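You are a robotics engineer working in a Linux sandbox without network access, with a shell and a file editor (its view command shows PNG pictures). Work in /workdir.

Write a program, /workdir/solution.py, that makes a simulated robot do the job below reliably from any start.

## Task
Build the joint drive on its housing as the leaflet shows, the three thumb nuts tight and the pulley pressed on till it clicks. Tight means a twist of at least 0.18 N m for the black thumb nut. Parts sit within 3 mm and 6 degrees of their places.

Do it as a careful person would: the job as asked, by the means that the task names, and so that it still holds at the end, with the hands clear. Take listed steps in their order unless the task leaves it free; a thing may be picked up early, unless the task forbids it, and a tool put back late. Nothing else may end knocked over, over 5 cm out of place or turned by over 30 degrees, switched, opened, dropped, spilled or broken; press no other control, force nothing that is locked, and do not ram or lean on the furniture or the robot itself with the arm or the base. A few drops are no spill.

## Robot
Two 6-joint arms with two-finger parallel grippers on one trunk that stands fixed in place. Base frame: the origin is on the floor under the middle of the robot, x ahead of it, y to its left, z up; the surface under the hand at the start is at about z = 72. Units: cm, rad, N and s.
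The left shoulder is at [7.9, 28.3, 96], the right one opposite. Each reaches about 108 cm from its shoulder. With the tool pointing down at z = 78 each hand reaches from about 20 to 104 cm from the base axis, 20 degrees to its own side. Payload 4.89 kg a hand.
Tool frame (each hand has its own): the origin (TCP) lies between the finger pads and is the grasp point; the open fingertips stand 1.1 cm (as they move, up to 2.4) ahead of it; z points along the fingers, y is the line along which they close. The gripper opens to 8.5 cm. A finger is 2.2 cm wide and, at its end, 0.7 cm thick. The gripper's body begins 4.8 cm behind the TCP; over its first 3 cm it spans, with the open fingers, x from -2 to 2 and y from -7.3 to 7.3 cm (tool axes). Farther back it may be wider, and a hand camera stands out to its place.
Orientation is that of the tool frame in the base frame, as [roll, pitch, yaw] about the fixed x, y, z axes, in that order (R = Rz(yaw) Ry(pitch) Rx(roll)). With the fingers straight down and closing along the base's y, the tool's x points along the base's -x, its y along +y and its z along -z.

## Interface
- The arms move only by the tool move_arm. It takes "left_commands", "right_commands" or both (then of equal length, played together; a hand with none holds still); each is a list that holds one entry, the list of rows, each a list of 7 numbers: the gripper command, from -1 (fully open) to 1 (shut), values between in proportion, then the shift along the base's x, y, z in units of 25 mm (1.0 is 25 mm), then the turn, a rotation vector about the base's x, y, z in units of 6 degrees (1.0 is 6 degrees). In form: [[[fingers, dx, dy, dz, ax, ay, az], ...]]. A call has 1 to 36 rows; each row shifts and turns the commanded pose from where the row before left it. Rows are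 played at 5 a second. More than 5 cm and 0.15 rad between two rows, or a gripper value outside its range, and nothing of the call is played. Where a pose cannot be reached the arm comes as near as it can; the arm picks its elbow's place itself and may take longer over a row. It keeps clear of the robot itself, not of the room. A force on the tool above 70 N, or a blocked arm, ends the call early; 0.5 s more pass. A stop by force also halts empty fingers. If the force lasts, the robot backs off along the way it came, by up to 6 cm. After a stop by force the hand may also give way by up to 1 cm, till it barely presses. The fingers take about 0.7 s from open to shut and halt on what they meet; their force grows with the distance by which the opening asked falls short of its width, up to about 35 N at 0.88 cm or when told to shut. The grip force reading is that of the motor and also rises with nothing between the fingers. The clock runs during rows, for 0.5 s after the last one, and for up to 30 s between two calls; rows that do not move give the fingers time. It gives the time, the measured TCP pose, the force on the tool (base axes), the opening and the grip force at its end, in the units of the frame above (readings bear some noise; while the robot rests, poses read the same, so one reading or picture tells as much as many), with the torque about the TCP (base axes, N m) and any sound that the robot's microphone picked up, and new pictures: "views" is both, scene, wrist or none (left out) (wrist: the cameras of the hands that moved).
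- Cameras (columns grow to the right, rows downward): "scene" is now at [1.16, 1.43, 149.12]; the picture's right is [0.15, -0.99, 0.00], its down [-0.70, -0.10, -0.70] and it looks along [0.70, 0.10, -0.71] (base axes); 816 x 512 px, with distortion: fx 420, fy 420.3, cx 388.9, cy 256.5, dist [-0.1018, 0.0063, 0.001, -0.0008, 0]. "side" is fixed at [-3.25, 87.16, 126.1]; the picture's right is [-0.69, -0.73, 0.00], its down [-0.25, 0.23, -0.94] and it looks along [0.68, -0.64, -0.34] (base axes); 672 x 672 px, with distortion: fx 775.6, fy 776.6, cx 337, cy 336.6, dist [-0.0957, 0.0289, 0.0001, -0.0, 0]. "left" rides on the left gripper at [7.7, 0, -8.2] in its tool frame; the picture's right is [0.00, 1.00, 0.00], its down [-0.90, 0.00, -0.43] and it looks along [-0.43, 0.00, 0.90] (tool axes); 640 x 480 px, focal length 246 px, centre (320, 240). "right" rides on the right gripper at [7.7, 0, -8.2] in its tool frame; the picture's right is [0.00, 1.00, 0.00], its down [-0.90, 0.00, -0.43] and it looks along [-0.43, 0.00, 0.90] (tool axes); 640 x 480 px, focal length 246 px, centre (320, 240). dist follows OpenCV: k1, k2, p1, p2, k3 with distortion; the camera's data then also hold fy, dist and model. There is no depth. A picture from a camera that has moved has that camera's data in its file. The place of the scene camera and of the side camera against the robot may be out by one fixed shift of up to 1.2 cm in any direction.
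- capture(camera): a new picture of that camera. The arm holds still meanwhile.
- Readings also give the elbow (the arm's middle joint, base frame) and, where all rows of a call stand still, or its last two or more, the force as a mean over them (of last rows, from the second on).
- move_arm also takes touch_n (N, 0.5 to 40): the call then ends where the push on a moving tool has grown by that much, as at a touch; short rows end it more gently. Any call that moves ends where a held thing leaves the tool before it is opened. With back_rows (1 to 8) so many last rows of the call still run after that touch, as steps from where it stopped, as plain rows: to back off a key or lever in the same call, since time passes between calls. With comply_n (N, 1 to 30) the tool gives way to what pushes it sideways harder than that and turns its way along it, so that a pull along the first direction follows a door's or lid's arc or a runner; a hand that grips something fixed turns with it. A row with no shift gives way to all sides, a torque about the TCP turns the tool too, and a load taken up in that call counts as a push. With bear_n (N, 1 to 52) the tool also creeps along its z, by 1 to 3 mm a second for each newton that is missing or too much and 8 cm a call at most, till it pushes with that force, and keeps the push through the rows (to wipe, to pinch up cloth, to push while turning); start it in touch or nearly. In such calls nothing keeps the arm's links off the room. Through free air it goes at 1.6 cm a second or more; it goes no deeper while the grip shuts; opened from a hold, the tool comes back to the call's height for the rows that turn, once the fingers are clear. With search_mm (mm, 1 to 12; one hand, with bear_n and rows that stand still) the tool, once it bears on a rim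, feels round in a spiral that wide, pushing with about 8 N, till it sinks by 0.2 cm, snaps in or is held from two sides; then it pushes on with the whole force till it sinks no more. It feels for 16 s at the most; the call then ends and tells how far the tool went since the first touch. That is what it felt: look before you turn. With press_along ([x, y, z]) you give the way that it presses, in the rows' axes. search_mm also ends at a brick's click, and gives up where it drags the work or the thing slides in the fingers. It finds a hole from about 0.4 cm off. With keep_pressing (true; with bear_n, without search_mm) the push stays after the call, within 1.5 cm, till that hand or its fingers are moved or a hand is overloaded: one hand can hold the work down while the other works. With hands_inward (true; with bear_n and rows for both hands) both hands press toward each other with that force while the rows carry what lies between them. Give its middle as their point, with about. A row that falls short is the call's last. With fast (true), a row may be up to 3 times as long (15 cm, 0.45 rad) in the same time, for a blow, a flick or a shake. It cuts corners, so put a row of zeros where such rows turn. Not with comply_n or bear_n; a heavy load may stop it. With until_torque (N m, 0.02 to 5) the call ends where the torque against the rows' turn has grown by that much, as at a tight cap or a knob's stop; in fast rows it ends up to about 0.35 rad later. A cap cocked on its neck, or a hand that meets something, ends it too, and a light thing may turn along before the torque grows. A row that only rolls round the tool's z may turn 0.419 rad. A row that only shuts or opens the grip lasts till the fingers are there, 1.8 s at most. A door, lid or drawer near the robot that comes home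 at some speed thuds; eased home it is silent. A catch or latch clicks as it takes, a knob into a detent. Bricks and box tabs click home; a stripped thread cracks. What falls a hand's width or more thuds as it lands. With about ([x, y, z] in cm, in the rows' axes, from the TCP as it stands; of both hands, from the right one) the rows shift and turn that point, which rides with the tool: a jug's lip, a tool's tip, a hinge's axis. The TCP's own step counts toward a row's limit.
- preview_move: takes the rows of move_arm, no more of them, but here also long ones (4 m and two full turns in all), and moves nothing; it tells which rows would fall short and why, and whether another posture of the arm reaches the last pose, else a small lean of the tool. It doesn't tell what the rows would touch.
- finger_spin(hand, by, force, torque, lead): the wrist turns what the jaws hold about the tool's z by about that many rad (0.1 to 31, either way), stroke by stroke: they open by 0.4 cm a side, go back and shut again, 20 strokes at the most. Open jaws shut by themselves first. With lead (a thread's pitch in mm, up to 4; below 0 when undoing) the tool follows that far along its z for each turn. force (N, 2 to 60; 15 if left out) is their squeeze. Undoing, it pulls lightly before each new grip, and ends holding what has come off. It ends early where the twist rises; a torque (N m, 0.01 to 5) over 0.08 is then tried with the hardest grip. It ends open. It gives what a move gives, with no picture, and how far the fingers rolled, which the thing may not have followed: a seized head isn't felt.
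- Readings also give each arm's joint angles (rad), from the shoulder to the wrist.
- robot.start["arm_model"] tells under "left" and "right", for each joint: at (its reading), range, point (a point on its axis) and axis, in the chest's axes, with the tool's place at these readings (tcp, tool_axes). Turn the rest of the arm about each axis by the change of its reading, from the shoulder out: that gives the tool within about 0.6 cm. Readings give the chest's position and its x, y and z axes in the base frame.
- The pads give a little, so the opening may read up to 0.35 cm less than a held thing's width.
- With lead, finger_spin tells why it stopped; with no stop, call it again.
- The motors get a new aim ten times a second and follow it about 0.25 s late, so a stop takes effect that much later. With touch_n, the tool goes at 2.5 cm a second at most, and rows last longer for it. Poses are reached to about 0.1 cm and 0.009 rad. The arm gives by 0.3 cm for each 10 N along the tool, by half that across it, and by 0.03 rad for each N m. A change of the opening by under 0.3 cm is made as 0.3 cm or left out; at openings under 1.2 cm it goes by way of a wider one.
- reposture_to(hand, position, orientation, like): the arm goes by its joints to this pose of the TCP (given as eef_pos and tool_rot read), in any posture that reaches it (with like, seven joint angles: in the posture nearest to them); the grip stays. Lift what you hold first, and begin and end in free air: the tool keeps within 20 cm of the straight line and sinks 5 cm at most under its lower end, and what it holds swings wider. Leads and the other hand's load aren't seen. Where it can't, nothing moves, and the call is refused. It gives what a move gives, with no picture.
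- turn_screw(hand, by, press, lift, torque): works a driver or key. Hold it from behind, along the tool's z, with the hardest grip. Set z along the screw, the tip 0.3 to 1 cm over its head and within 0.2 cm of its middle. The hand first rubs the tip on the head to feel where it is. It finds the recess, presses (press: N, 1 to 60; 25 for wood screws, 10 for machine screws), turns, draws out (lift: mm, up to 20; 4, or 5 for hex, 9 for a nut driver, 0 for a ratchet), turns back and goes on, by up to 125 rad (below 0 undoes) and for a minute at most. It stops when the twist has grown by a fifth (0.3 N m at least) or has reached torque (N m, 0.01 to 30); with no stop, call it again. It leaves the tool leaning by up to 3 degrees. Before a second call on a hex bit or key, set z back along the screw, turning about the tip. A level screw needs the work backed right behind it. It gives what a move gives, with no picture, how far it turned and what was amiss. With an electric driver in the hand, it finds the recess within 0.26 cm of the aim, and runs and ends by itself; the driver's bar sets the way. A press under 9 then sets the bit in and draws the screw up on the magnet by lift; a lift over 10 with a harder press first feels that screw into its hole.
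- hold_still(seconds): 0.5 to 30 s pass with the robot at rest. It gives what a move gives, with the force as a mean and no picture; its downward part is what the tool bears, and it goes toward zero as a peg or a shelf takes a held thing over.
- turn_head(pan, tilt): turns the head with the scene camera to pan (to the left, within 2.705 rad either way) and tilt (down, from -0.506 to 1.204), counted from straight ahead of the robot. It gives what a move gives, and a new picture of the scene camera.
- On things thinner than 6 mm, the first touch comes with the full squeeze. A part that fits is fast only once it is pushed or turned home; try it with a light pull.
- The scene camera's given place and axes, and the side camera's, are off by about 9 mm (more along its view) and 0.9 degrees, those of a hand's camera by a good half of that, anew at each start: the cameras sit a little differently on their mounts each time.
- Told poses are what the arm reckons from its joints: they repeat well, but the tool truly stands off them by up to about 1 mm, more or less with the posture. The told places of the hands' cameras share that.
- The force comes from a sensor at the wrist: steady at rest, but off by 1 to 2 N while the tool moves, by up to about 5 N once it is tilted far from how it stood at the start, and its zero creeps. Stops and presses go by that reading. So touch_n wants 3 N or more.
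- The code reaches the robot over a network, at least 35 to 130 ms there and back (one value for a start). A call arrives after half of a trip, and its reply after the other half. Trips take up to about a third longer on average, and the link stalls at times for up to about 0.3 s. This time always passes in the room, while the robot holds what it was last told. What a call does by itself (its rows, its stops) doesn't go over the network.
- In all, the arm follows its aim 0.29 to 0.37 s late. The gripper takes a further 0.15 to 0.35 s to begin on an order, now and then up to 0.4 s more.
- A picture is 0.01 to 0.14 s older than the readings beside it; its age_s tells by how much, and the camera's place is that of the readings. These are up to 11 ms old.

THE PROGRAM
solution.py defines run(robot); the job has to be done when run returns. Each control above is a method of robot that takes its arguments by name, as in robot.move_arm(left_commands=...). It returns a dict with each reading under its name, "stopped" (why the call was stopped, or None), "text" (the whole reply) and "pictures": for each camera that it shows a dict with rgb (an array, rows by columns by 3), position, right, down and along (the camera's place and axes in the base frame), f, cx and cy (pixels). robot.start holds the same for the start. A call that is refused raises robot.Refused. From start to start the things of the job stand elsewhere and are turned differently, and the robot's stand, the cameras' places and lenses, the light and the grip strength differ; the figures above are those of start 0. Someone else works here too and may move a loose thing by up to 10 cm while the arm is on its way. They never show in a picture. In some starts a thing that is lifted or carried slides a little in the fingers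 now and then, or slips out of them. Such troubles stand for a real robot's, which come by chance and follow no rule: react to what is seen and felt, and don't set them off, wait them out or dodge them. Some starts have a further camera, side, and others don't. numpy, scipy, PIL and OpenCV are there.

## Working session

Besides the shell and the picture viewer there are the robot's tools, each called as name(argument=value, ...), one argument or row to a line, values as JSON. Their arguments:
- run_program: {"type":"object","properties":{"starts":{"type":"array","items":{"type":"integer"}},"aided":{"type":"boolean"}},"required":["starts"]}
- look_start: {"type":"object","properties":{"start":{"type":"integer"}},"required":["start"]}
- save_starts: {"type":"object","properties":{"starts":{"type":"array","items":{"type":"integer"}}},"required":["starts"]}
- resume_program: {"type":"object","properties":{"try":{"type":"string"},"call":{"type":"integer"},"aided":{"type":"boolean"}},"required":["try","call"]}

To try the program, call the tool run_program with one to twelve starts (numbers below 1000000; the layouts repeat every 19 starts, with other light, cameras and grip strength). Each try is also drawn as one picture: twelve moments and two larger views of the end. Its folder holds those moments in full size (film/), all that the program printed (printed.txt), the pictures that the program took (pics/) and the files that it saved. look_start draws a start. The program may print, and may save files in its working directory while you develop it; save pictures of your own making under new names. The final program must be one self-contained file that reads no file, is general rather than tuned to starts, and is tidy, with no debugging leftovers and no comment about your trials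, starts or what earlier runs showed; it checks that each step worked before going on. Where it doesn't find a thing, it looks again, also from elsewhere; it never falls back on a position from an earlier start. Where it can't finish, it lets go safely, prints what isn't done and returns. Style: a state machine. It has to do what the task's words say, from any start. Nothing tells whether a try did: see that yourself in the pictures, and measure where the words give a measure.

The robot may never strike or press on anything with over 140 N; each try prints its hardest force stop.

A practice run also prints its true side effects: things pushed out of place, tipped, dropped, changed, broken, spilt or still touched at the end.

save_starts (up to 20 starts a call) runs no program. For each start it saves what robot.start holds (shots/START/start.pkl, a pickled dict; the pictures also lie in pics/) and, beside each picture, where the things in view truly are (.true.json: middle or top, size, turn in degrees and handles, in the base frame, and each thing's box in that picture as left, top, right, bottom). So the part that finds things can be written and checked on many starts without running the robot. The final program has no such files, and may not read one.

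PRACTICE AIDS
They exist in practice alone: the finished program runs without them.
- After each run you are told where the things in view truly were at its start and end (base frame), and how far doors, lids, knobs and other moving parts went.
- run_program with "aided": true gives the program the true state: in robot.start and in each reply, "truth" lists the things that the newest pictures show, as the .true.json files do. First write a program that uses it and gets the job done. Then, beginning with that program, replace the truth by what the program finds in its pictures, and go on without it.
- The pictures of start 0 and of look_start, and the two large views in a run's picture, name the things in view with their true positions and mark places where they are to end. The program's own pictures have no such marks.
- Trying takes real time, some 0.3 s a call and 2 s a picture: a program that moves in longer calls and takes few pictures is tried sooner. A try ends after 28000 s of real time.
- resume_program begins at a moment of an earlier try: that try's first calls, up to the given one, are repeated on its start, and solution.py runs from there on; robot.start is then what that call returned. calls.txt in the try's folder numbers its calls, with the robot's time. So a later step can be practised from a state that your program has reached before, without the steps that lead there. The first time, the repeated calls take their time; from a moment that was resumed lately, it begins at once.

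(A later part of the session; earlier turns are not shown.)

View /workdir/my/scenes0.png

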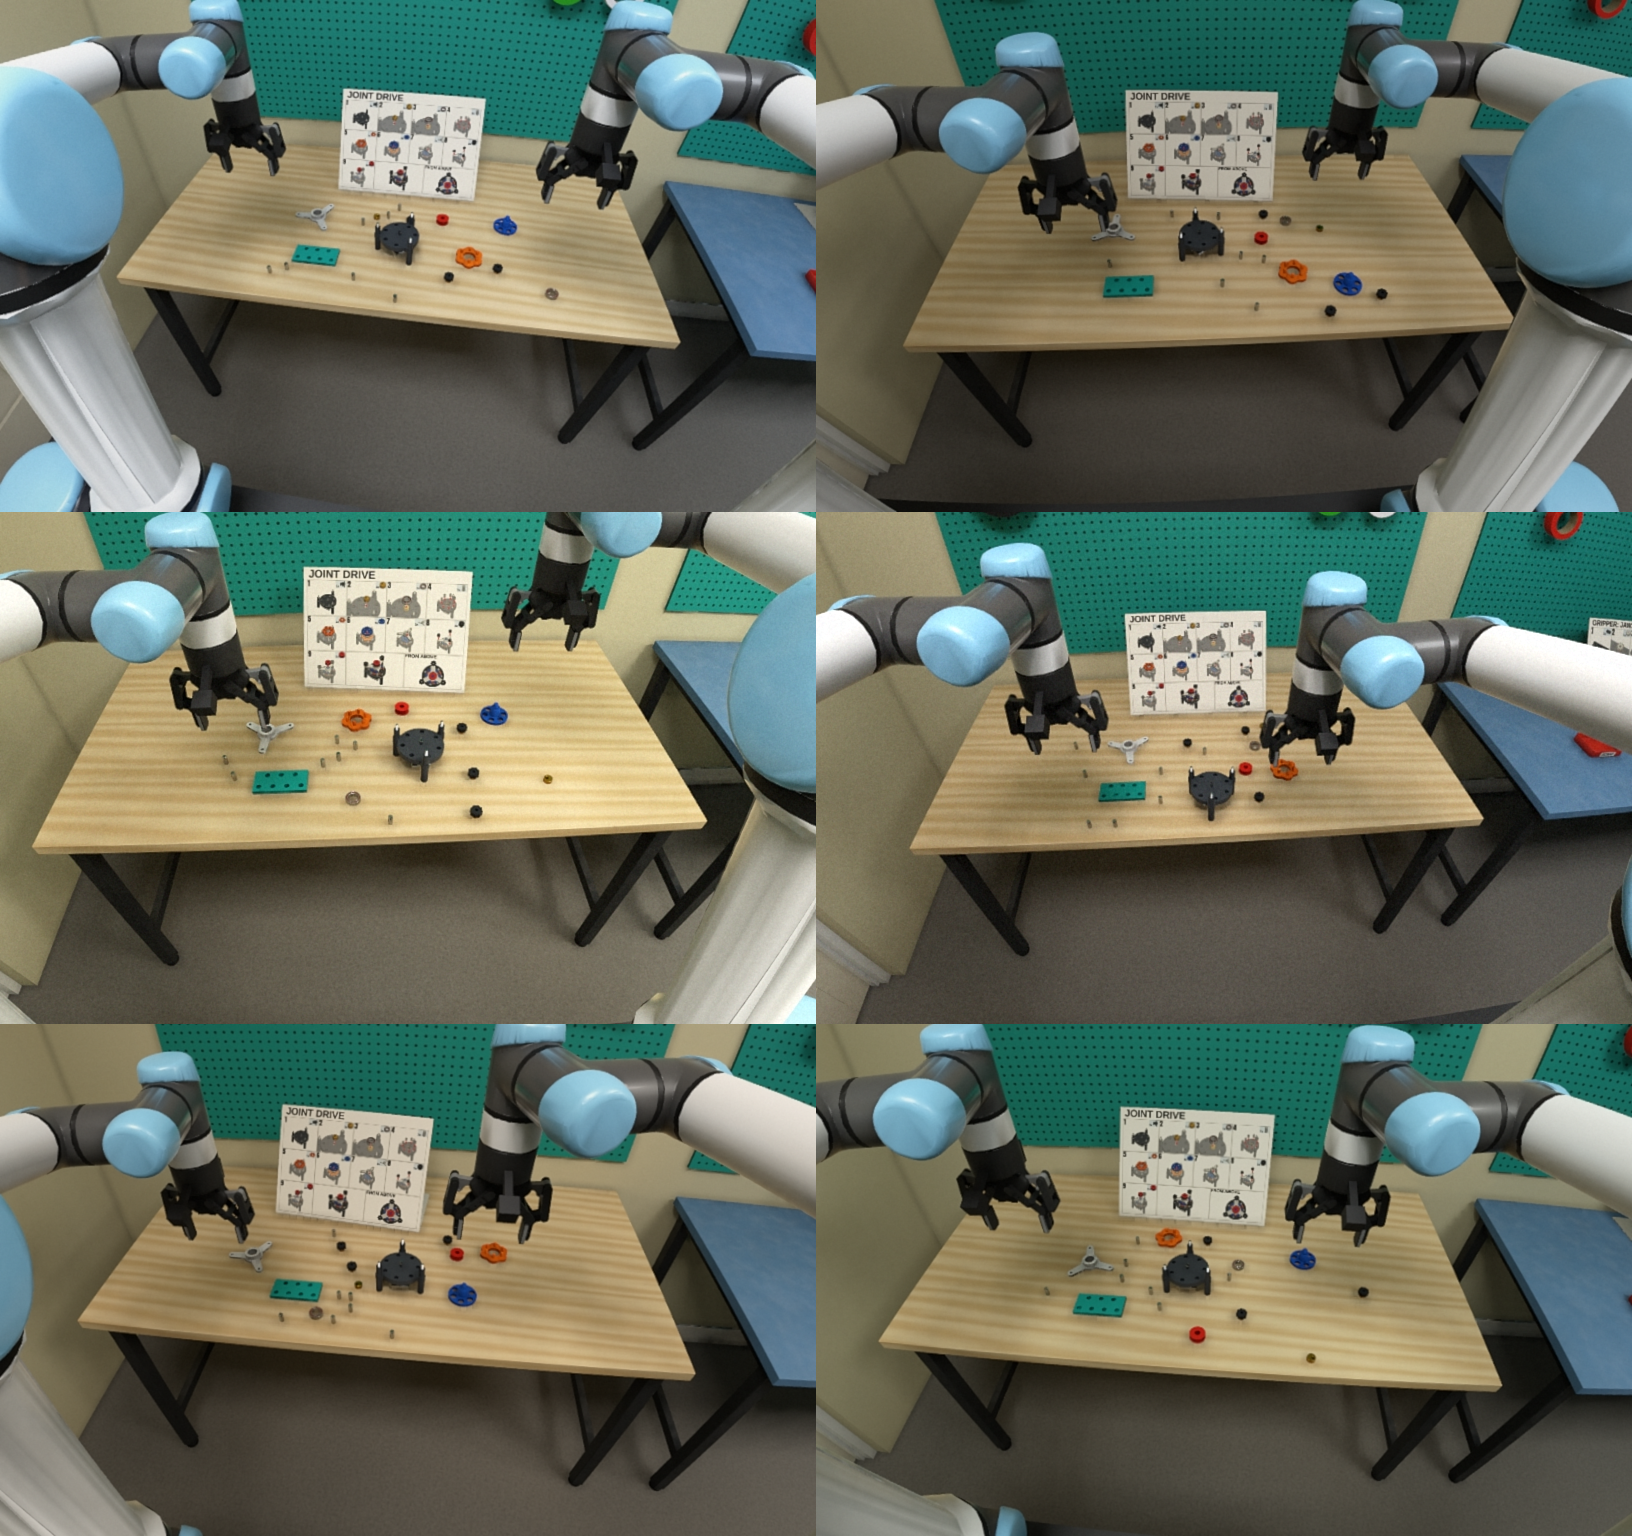

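View /workdir/my/scenes6.png

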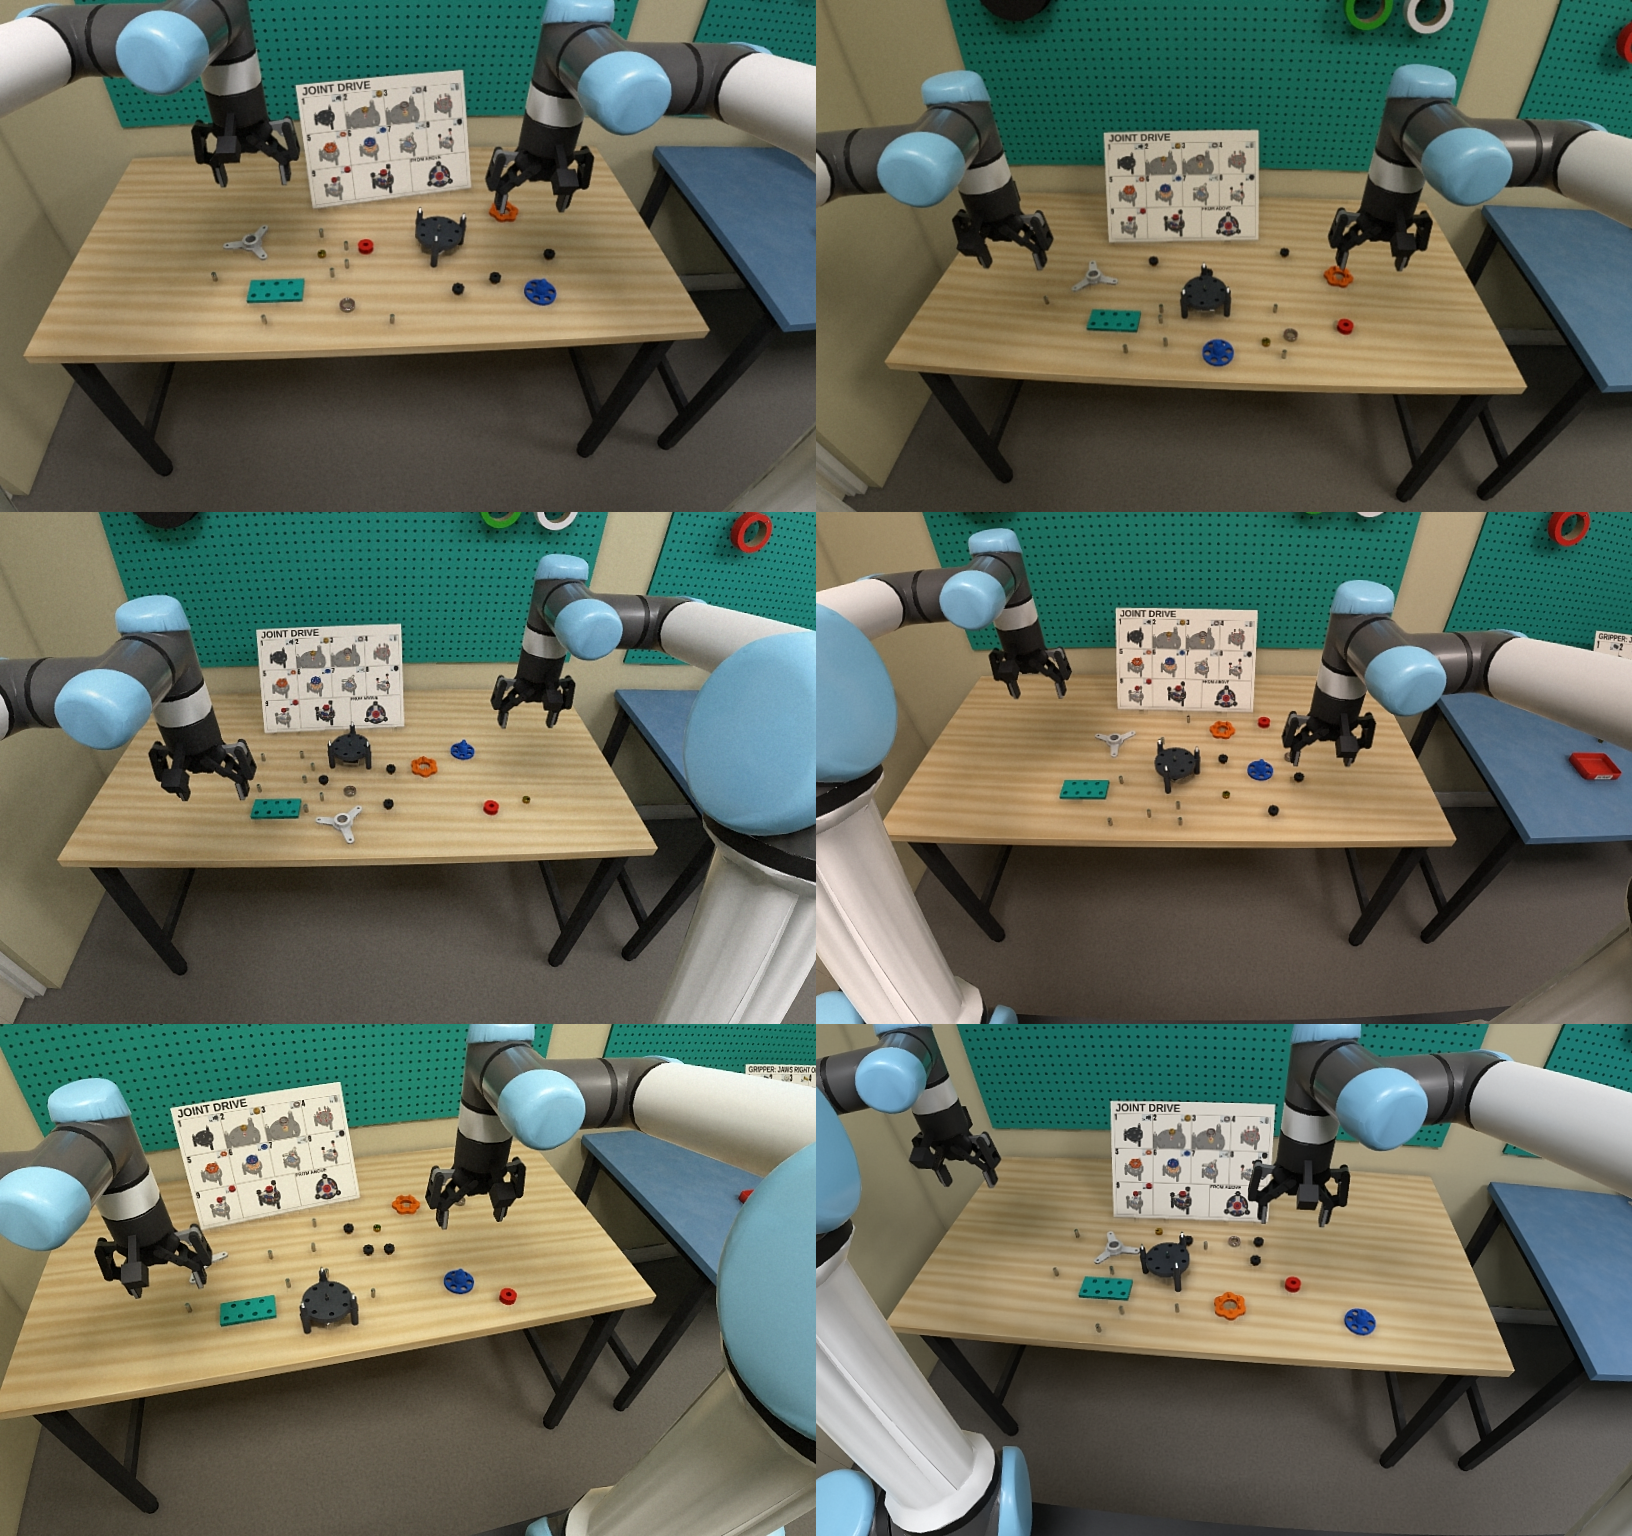

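```bash
cd /workdir; cat > my/geo.py <<'EOF'
import numpy as np, cv2, pickle, json
def rays(p, uv):
    uv=np.asarray(uv,float).reshape(-1,1,2)
    K=np.array([[p['f'],0,p['cx']],[0,p.get('fy',p['f']),p['cy']],[0,0,1]])
    n=cv2.undistortPoints(uv,K,np.array(p.get('dist',np.zeros(5)),float)).reshape(-1,2)
    return n[:,:1]*np.array(p['right'])+n[:,1:]*np.array(p['down'])+np.array(p['along'])
def onz(p,uv,z):
    d=rays(p,uv); o=np.array(p['position'])
    return o+d*((z-o[2])/d[:,2:3])
def tri(ps,uvs):
    A=np.zeros((3,3));b=np.zeros(3)
    for p,uv in zip(ps,uvs):
        d=rays(p,[uv])[0]; d/=np.linalg.norm(d); M=np.eye(3)-np.outer(d,d); A+=M; b+=M@np.array(p['position'])
    return np.linalg.solve(A,b)
EOF
python3 -c "
import sys; sys.path.insert(0,'my')
from geo import *
d=pickle.load(open('shots/0/start.pkl','rb')); P=d['pictures']
print(onz(P['scene'],[(338,189),(476,200)],72))
print(tri([P['scene'],P['side']],[(343,89),(85,229)]))
print(onz(P['scene'],[(118,277),(680,343),(216,148)],72))
"

```

```text
[[103.76908464  32.43501388  72.        ]
 [104.47480808  -9.8955679   72.        ]]
[115.9450175   31.72923564  99.23405125]
[[ 59.49343852  80.55371162  72.        ]
 [ 59.3613066  -56.55475299  72.        ]
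 [122.38623668  82.16186233  72.        ]]
```

```bash
cd /workdir; cat > devlib.py <<'EOF'
import numpy as np, pickle, math
from scipy.spatial.transform import Rotation as Rot
from PIL import Image
def Rz(a): return Rot.from_euler('z',a).as_matrix()
def Ry(a): return Rot.from_euler('y',a).as_matrix()
def Rx(a): return Rot.from_euler('x',a).as_matrix()
DOWN=np.diag([-1.,1,-1])
CAM=np.array([7.7,0,-8.2])
class Dev:
    def __init__(s,robot):
        s.r=robot; s.last=robot.start; s.grip={'left':-1,'right':-1}; s.n=0
    def pos(s,h): return np.array(s.last[h+'_eef_pos'],float)
    def rot(s,h): return Rot.from_euler('xyz',s.last[h+'_tool_rot']).as_matrix()
    def call(s,name,**k):
        s.last=getattr(s.r,name)(**k); return s.last
    def rows(s,h,rows,**k):
        k[h+'_commands']=[[list(map(float,r)) for r in rows]]
        return s.call('move_arm',**k)
    def go(s,h,p=None,R=None,grip=None,step=4.5,astep=0.14,still=0,**k):
        if grip is not None: s.grip[h]=grip
        p0,R0=s.pos(h),s.rot(h)
        d=np.zeros(3) if p is None else np.asarray(p,float)-p0
        w=np.zeros(3) if R is None else Rot.from_matrix(R@R0.T).as_rotvec()
        n=max(1,math.ceil(max(np.linalg.norm(d)/step,np.linalg.norm(w)/astep)))
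        rows=[[s.grip[h],*(d/n/2.5),*(w/n/math.radians(6))]]*n+[[s.grip[h],0,0,0,0,0,0]]*still
        for i in range(0,len(rows),36):
            out=s.rows(h,rows[i:i+36],**k)
            if out['stopped']: print('stopped',out['stopped']); break
        return out
    def snap(s,cam,name):
        o=s.r.capture(camera=cam)
        p=o['pictures'][cam]
        p=dict(p); 
        if cam in('left','right'):
            p['tcp']=s.pos(cam); p['R']=s.rot(cam); p['opening']=s.last[cam+'_opening']
        p['truth']=o.get('truth')
        pickle.dump(p,open(name+'.pkl','wb')); Image.fromarray(p['rgb']).save(name+'.png')
        return p
EOF
cat > solution.py <<'EOF'
import sys; sys.path.insert(0,'/workdir')
from devlib import *
def run(robot):
    D=Dev(robot)
    print(dir(robot))
    print(robot.start.get('truth'))
    h='left'
    R=Ry(-math.radians(55))@DOWN
    i=0
    for row,(x,z) in enumerate([(113.5,93.5),(110,85.5),(106.5,77.5)]):
        for y in ([25,15,5,-4] if row!=1 else [-4,5,15,25]):
            t=np.array([x,y,z])
            dirn=R@np.array([-0.15,0,1.0]); dirn/=np.linalg.norm(dirn)
            cam=t-dirn*16
            o=D.go(h,cam-R@CAM,R)
            print(o['text'])
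            D.snap(h,f'leaf{row}_{y}')
    D.go(h,[70,30,105],DOWN)
EOF
```

```text
(no output)
```

run_program(
  starts=[0],
  aided=true,
)

```text
start 0: the program ran to its end; ended at 23 s after 25 calls; force stops 0; side effects: none; picture: runs/002_start0/film.png
truly, at the start (base frame, cm): drive housing middle [80.3, 8.4, 76.6], turned 123.0 degrees; brass cam middle [93.2, 16.6, 72.5], turned 74.0 degrees; ball bearing middle [70.6, -30.3, 72.5], turned -66.0 degrees; orange lobed disc middle [80.4, -9.9, 73.1], turned 87.0 degrees; steel pin middle [97.7, 10.6, 73.2], turned 93.0 degrees; steel pin middle [68.6, 18.7, 73.2], turned 86.0 degrees; steel pin middle [63.3, 7.7, 73.2], turned -54.0 degrees; steel pin middle [69.6, 36.2, 73.2], turned 62.0 degrees; steel pin middle [67.8, 40.1, 73.2], turned -109.0 degrees; steel pin middle [89.6, 20.0, 73.2], turned 152.0 degrees; steel pin middle [93.5, 13.3, 73.2], turned 73.0 degrees; blue output flange middle [94.7, -20.3, 74.1], turned 49.0 degrees; white cover middle [92.3, 33.0, 72.9], turned -118.0 degrees; black thumb nut middle [92.0, 6.8, 73.0], turned -7.0 degrees; black thumb nut middle [76.6, -17.1, 73.0], turned 0.0 degrees; black thumb nut middle [71.8, -4.7, 73.0], turned -33.0 degrees
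truly, at the end (base frame, cm): drive housing middle [80.3, 8.4, 76.6], turned 123.0 degrees; brass cam middle [93.2, 16.6, 72.5], turned 74.0 degrees; ball bearing middle [70.6, -30.3, 72.5], turned -66.0 degrees; orange lobed disc middle [80.4, -9.9, 73.1], turned 87.0 degrees; steel pin middle [97.7, 10.6, 73.2], turned 93.0 degrees; steel pin middle [68.6, 18.7, 73.2], turned 86.0 degrees; steel pin middle [63.3, 7.7, 73.2], turned -54.0 degrees; steel pin middle [69.6, 36.2, 73.2], turned 62.0 degrees; steel pin middle [67.8, 40.1, 73.2], turned -109.0 degrees; steel pin middle [89.6, 20.0, 73.2], turned 152.0 degrees; steel pin middle [93.5, 13.3, 73.2], turned 73.0 degrees; blue output flange middle [94.7, -20.3, 74.1], turned 49.0 degrees; white cover middle [92.3, 33.0, 72.9], turned -118.0 degrees; black thumb nut middle [92.0, 6.8, 73.0], turned -7.0 degrees; black thumb nut middle [76.6, -17.1, 73.0], turned 0.0 degrees; black thumb nut middle [71.8, -4.7, 73.0], turned -33.0 degrees
.32]
left_tool_rot: [3.131, 0.958, 3.135]
left_contact_force: [0.7, 1.3, -0.1]
left_ft_torque: [-0.16, 0.13, -0.19]
left_opening: 8.52
left_finger_force: 0.1
left_joint angles: [0.173, 1.241, 0.0, 0.799, 2.99, 1.717, 0.096]
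left_elbow: [45.5, 34.41, 109.8]
right_eef_pos: [59.03, -22.07, 109.4]
right_tool_rot: [3.142, 0.0, 3.142]
right_contact_force: [0.1, -1.1, -0.2]
right_ft_torque: [0.16, 0.01, 0.01]
right_opening: 8.52
right_finger_force: 0.1
right_joint angles: [0.122, 0.143, 0.0, 1.541, 1.684, 1.571, 0.12]
right_elbow: [11.99, -40.61, 138.11]
left joints allow a turn about the tool's z of: [3.142, -2.967]
chest position: [-0.01, -0.02, 96.0]
chest axes: [[1.0, -0.0001, 0.0], [0.0001, 1.0, 0.0001], [0.0, -0.0001, 1.0]]
head pan, tilt: [0.147, 0.789]
t: 17.6
left_eef_pos: [103.31, 4.95, 86.21]
left_tool_rot: [-3.136, 0.958, -3.138]
left_contact_force: [0.5, 1.1, 0.0]
left_ft_torque: [-0.12, 0.11, -0.13]
left_opening: 8.52
left_finger_force: 0.1
left_joint angles: [0.288, 1.374, 0.0, 0.517, 2.829, 1.805, 0.171]
left_elbow: [45.8, 29.4, 104.29]
right_eef_pos: [59.02, -22.07, 109.4]
right_tool_rot: [3.142, 0.0, 3.142]
right_contact_force: [-0.2, -0.8, -0.6]
right_ft_torque: [0.12, -0.03, 0.0]
right_opening: 8.52
right_finger_force: 0.1
right_joint angles: [0.12, 0.143, 0.0, 1.541, 1.684, 1.571, 0.122]
right_elbow: [11.91, -40.62, 138.1]
left joints allow a turn about the tool's z of: [3.142, -2.793]
chest position: [-0.01, -0.01, 96.0]
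chest axes: [[1.0, -0.0001, 0.0], [0.0001, 1.0, 0.0], [0.0, 0.0, 1.0]]
head pan, tilt: [0.147, 0.789]
t: 19.3
left_eef_pos: [103.24, -1.13, 86.23]
left_tool_rot: [-3.136, 0.958, -3.138]
left_contact_force: [0.3, 1.4, 0.2]
left_ft_torque: [-0.16, 0.12, -0.15]
left_opening: 8.52
left_finger_force: 0.0
left_joint angles: [0.356, 1.592, 0.0, 0.056, 2.574, 1.859, 0.213]
left_elbow: [45.6, 26.5, 95.08]
left hand out of reach, approached as far as the arm can: row 2 (row 2: joint 3 at its end (1 is at the shoulder); short by 2.8 cm and 0.0 rad)
right_eef_pos: [59.09, -22.04, 109.39]
right_tool_rot: [3.142, 0.0, 3.142]
right_contact_force: [-0.4, 0.2, -0.4]
right_ft_torque: [-0.02, -0.06, 0.0]
right_opening: 8.52
right_finger_force: 0.0
right_joint angles: [0.122, 0.145, 0.0, 1.539, 1.684, 1.571, 0.122]
right_elbow: [12.01, -40.61, 138.09]
left joints allow a turn about the tool's z of: [3.142, -2.793]
chest position: [-0.01, -0.01, 96.0]
chest axes: [[1.0, 0.0, 0.0], [0.0, 1.0, 0.0], [0.0, 0.0, 1.0]]
head pan, tilt: [0.147, 0.789]
```

```bash
cd /workdir; ls runs/002_start0 runs/002_start0/*/; head -c 2500 runs/002_start0/printed.txt; cat runs/002_start0/calls.txt | head -8; ls
```

```text
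runs/002_start0:
calls.txt
film
film.png
leaf0_-4.pkl
leaf0_-4.png
leaf0_15.pkl
leaf0_15.png
leaf0_25.pkl
leaf0_25.png
leaf0_5.pkl
leaf0_5.png
leaf1_-4.pkl
leaf1_-4.png
leaf1_15.pkl
leaf1_15.png
leaf1_25.pkl
leaf1_25.png
leaf1_5.pkl
leaf1_5.png
leaf2_-4.pkl
leaf2_-4.png
leaf2_15.pkl
leaf2_15.png
leaf2_25.pkl
leaf2_25.png
leaf2_5.pkl
leaf2_5.png
pics
printed.txt
solution.py

runs/002_start0/film/:
00_0s.png
01_0s.png
02_6s.png
03_6s.png
04_11s.png
05_11s.png
06_18s.png
07_18s.png
08_23s.png
09_23s.png
10_23s.png
11_23s.png

runs/002_start0/pics/:
000_left.json
000_left.png
000_right.json
000_right.png
000_scene.json
000_scene.png
000_side.json
000_side.png
002_left.json
002_left.png
004_left.json
004_left.png
007_left.json
007_left.png
009_left.json
009_left.png
011_left.json
011_left.png
013_left.json
013_left.png
016_left.json
016_left.png
018_left.json
018_left.png
020_left.json
020_left.png
022_left.json
022_left.png
025_left.json
025_left.png
027_left.json
027_left.png
['Refused', '__class__', '__delattr__', '__dict__', '__dir__', '__doc__', '__eq__', '__firstlineno__', '__format__', '__ge__', '__getattr__', '__getattribute__', '__getstate__', '__gt__', '__hash__', '__init__', '__init_subclass__', '__le__', '__lt__', '__module__', '__ne__', '__new__', '__reduce__', '__reduce_ex__', '__repr__', '__setattr__', '__sizeof__', '__static_attributes__', '__str__', '__subclasshook__', '__weakref__', '_answer', '_n', 'start']
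[{'name': 'drive housing', 'centre': [80.3, 8.4, 76.6], 'size': [11.7, 11.7, 9.2], 'yaw': 123.0, 'tilt': 0, 'foot_top_z': [72.0, 81.2]}, {'name': 'brass cam', 'centre': [93.2, 16.6, 72.5], 'size': [2.0, 2.0, 1.0], 'yaw': 74.0, 'tilt': 0, 'foot_top_z': [72.0, 73.0]}, {'name': 'ball bearing', 'centre': [70.6, -30.3, 72.5], 'size': [3.2, 3.2, 1.0], 'yaw': -66.0, 'tilt': 0, 'foot_top_z': [72.0, 73.0]}, {'name': 'orange lobed disc', 'centre': [80.4, -9.9, 73.1], 'size': [6.9, 7.5, 2.2], 'yaw': 87.0, 'tilt': 0, 'foot_top_z': [72.0, 74.2]}, {'name': 'steel pin', 'centre': [97.7, 10.6, 73.2], 'size': [1.0, 1.0, 2.4], 'yaw': 93.0, 'tilt': 0, 'foot_top_z': [72.0, 74.4]}, {'name': 'steel pin', 'centre': [68.6, 18.7, 73.2], 'size': [1.0, 1.0, 2.4], 'yaw': 86.0, 'tilt': 0, 'foot_top_z': [72.0, 74.4]}, {'name': 'steel pin', 'centre': [63.3, 7.7, 73.2], 'size': [1.0, 1.0, 2.4], 'yaw': -54.0, 'tilt': 0, 'foot_top_z': [72.0, 74.4]}, {'name': 'steel pin', 'centre': [69.6, 36.2, 73.2], 'size': [1.0, 1.0, 2.4], 'yaw': 62.0, 'tilt': 0, 'foot_top_z': [72.0, 74.4]}, {'name': 'steel pin', 'centre': [67.8, 40.1, 73.2], 'size': [1.0, 1.0, 2.4], 'yaw': -109.0, 'tilt': 0, 'foot_top_z': [72.0, 74.4]}, {'name': 'steel pin', 'centre': [89.6, 20.0, 73.2], 'size': [1.0, 1.0, 2.4], 'yaw': 152.0, 'tilt': 0, 'foot_top_z': [72.0, 74.4]}, {'name': 'steel pin', 'centre': [93.5, 13.3, 73.2], 'size': [1.0, 1.0, 2.4], 'yaw': 73.0, 'tilt': 0, 'foot_top_z': [72.0, 74.4]}, {'name': 'blue output flange', 'centre': [94.7, -20.3, 74.1], 'size': [6.8, 6.7, 4.2], 'yaw': 49.0, 'tilt': 0, 'foot_top_z': [72.0, 76.2]}, {'name': 'white cover', 'centre': [92.3, 33.0, 72.9], 'size': [11.6, 10.3, 1.8], 'yaw': -118.0, 'tilt': 0, 'foot_top_z': [72.0, 73.7]}, {'name': 'black thumb nut', 'centre': [92.0, 6.8, 73.0], 'size': [2.6, 2.6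, 2.0], 'yaw': -7.0, 'tilt': 0, 'foot_top_z': [72.0, 74.0]}, {'name': 'black thumb nut', 'centre': [76.6, -17.1, 73.0], 'size': [2.6, 2.6, 2.0], 'yaw': 0.0, 'tilt': 0, 'foot_top_z': [72.0, 74.0]}, {'name': 'black thumb nut', 'centre': [71.81 3.1 s move_arm
2 3.2 s capture
3 4.7 s move_arm
4 4.8 s capture
5 5.8 s move_arm
6 5.9 s capture
7 7.0 s move_arm
8 7.1 s capture
__pycache__
devlib.py
my
pics
runs
shots
solution.py
start0
```

```bash
cd /workdir; python3 -c "
from PIL import Image
import cv2, numpy as np
for r in range(3):
    W=Image.new('RGB',(1800,1400))
    for i,y in enumerate([25,15,5,-4]):
        im=Image.open(f'runs/002_start0/leaf{r}_{y}.png').rotate(180).crop((130,150,510,450)).resize((900,700),Image.LANCZOS)
        W.paste(im,((i%2)*900,(i//2)*700))
    W.save(f'my/leafrow{r}.png')
"
```

```text
(no output)
```

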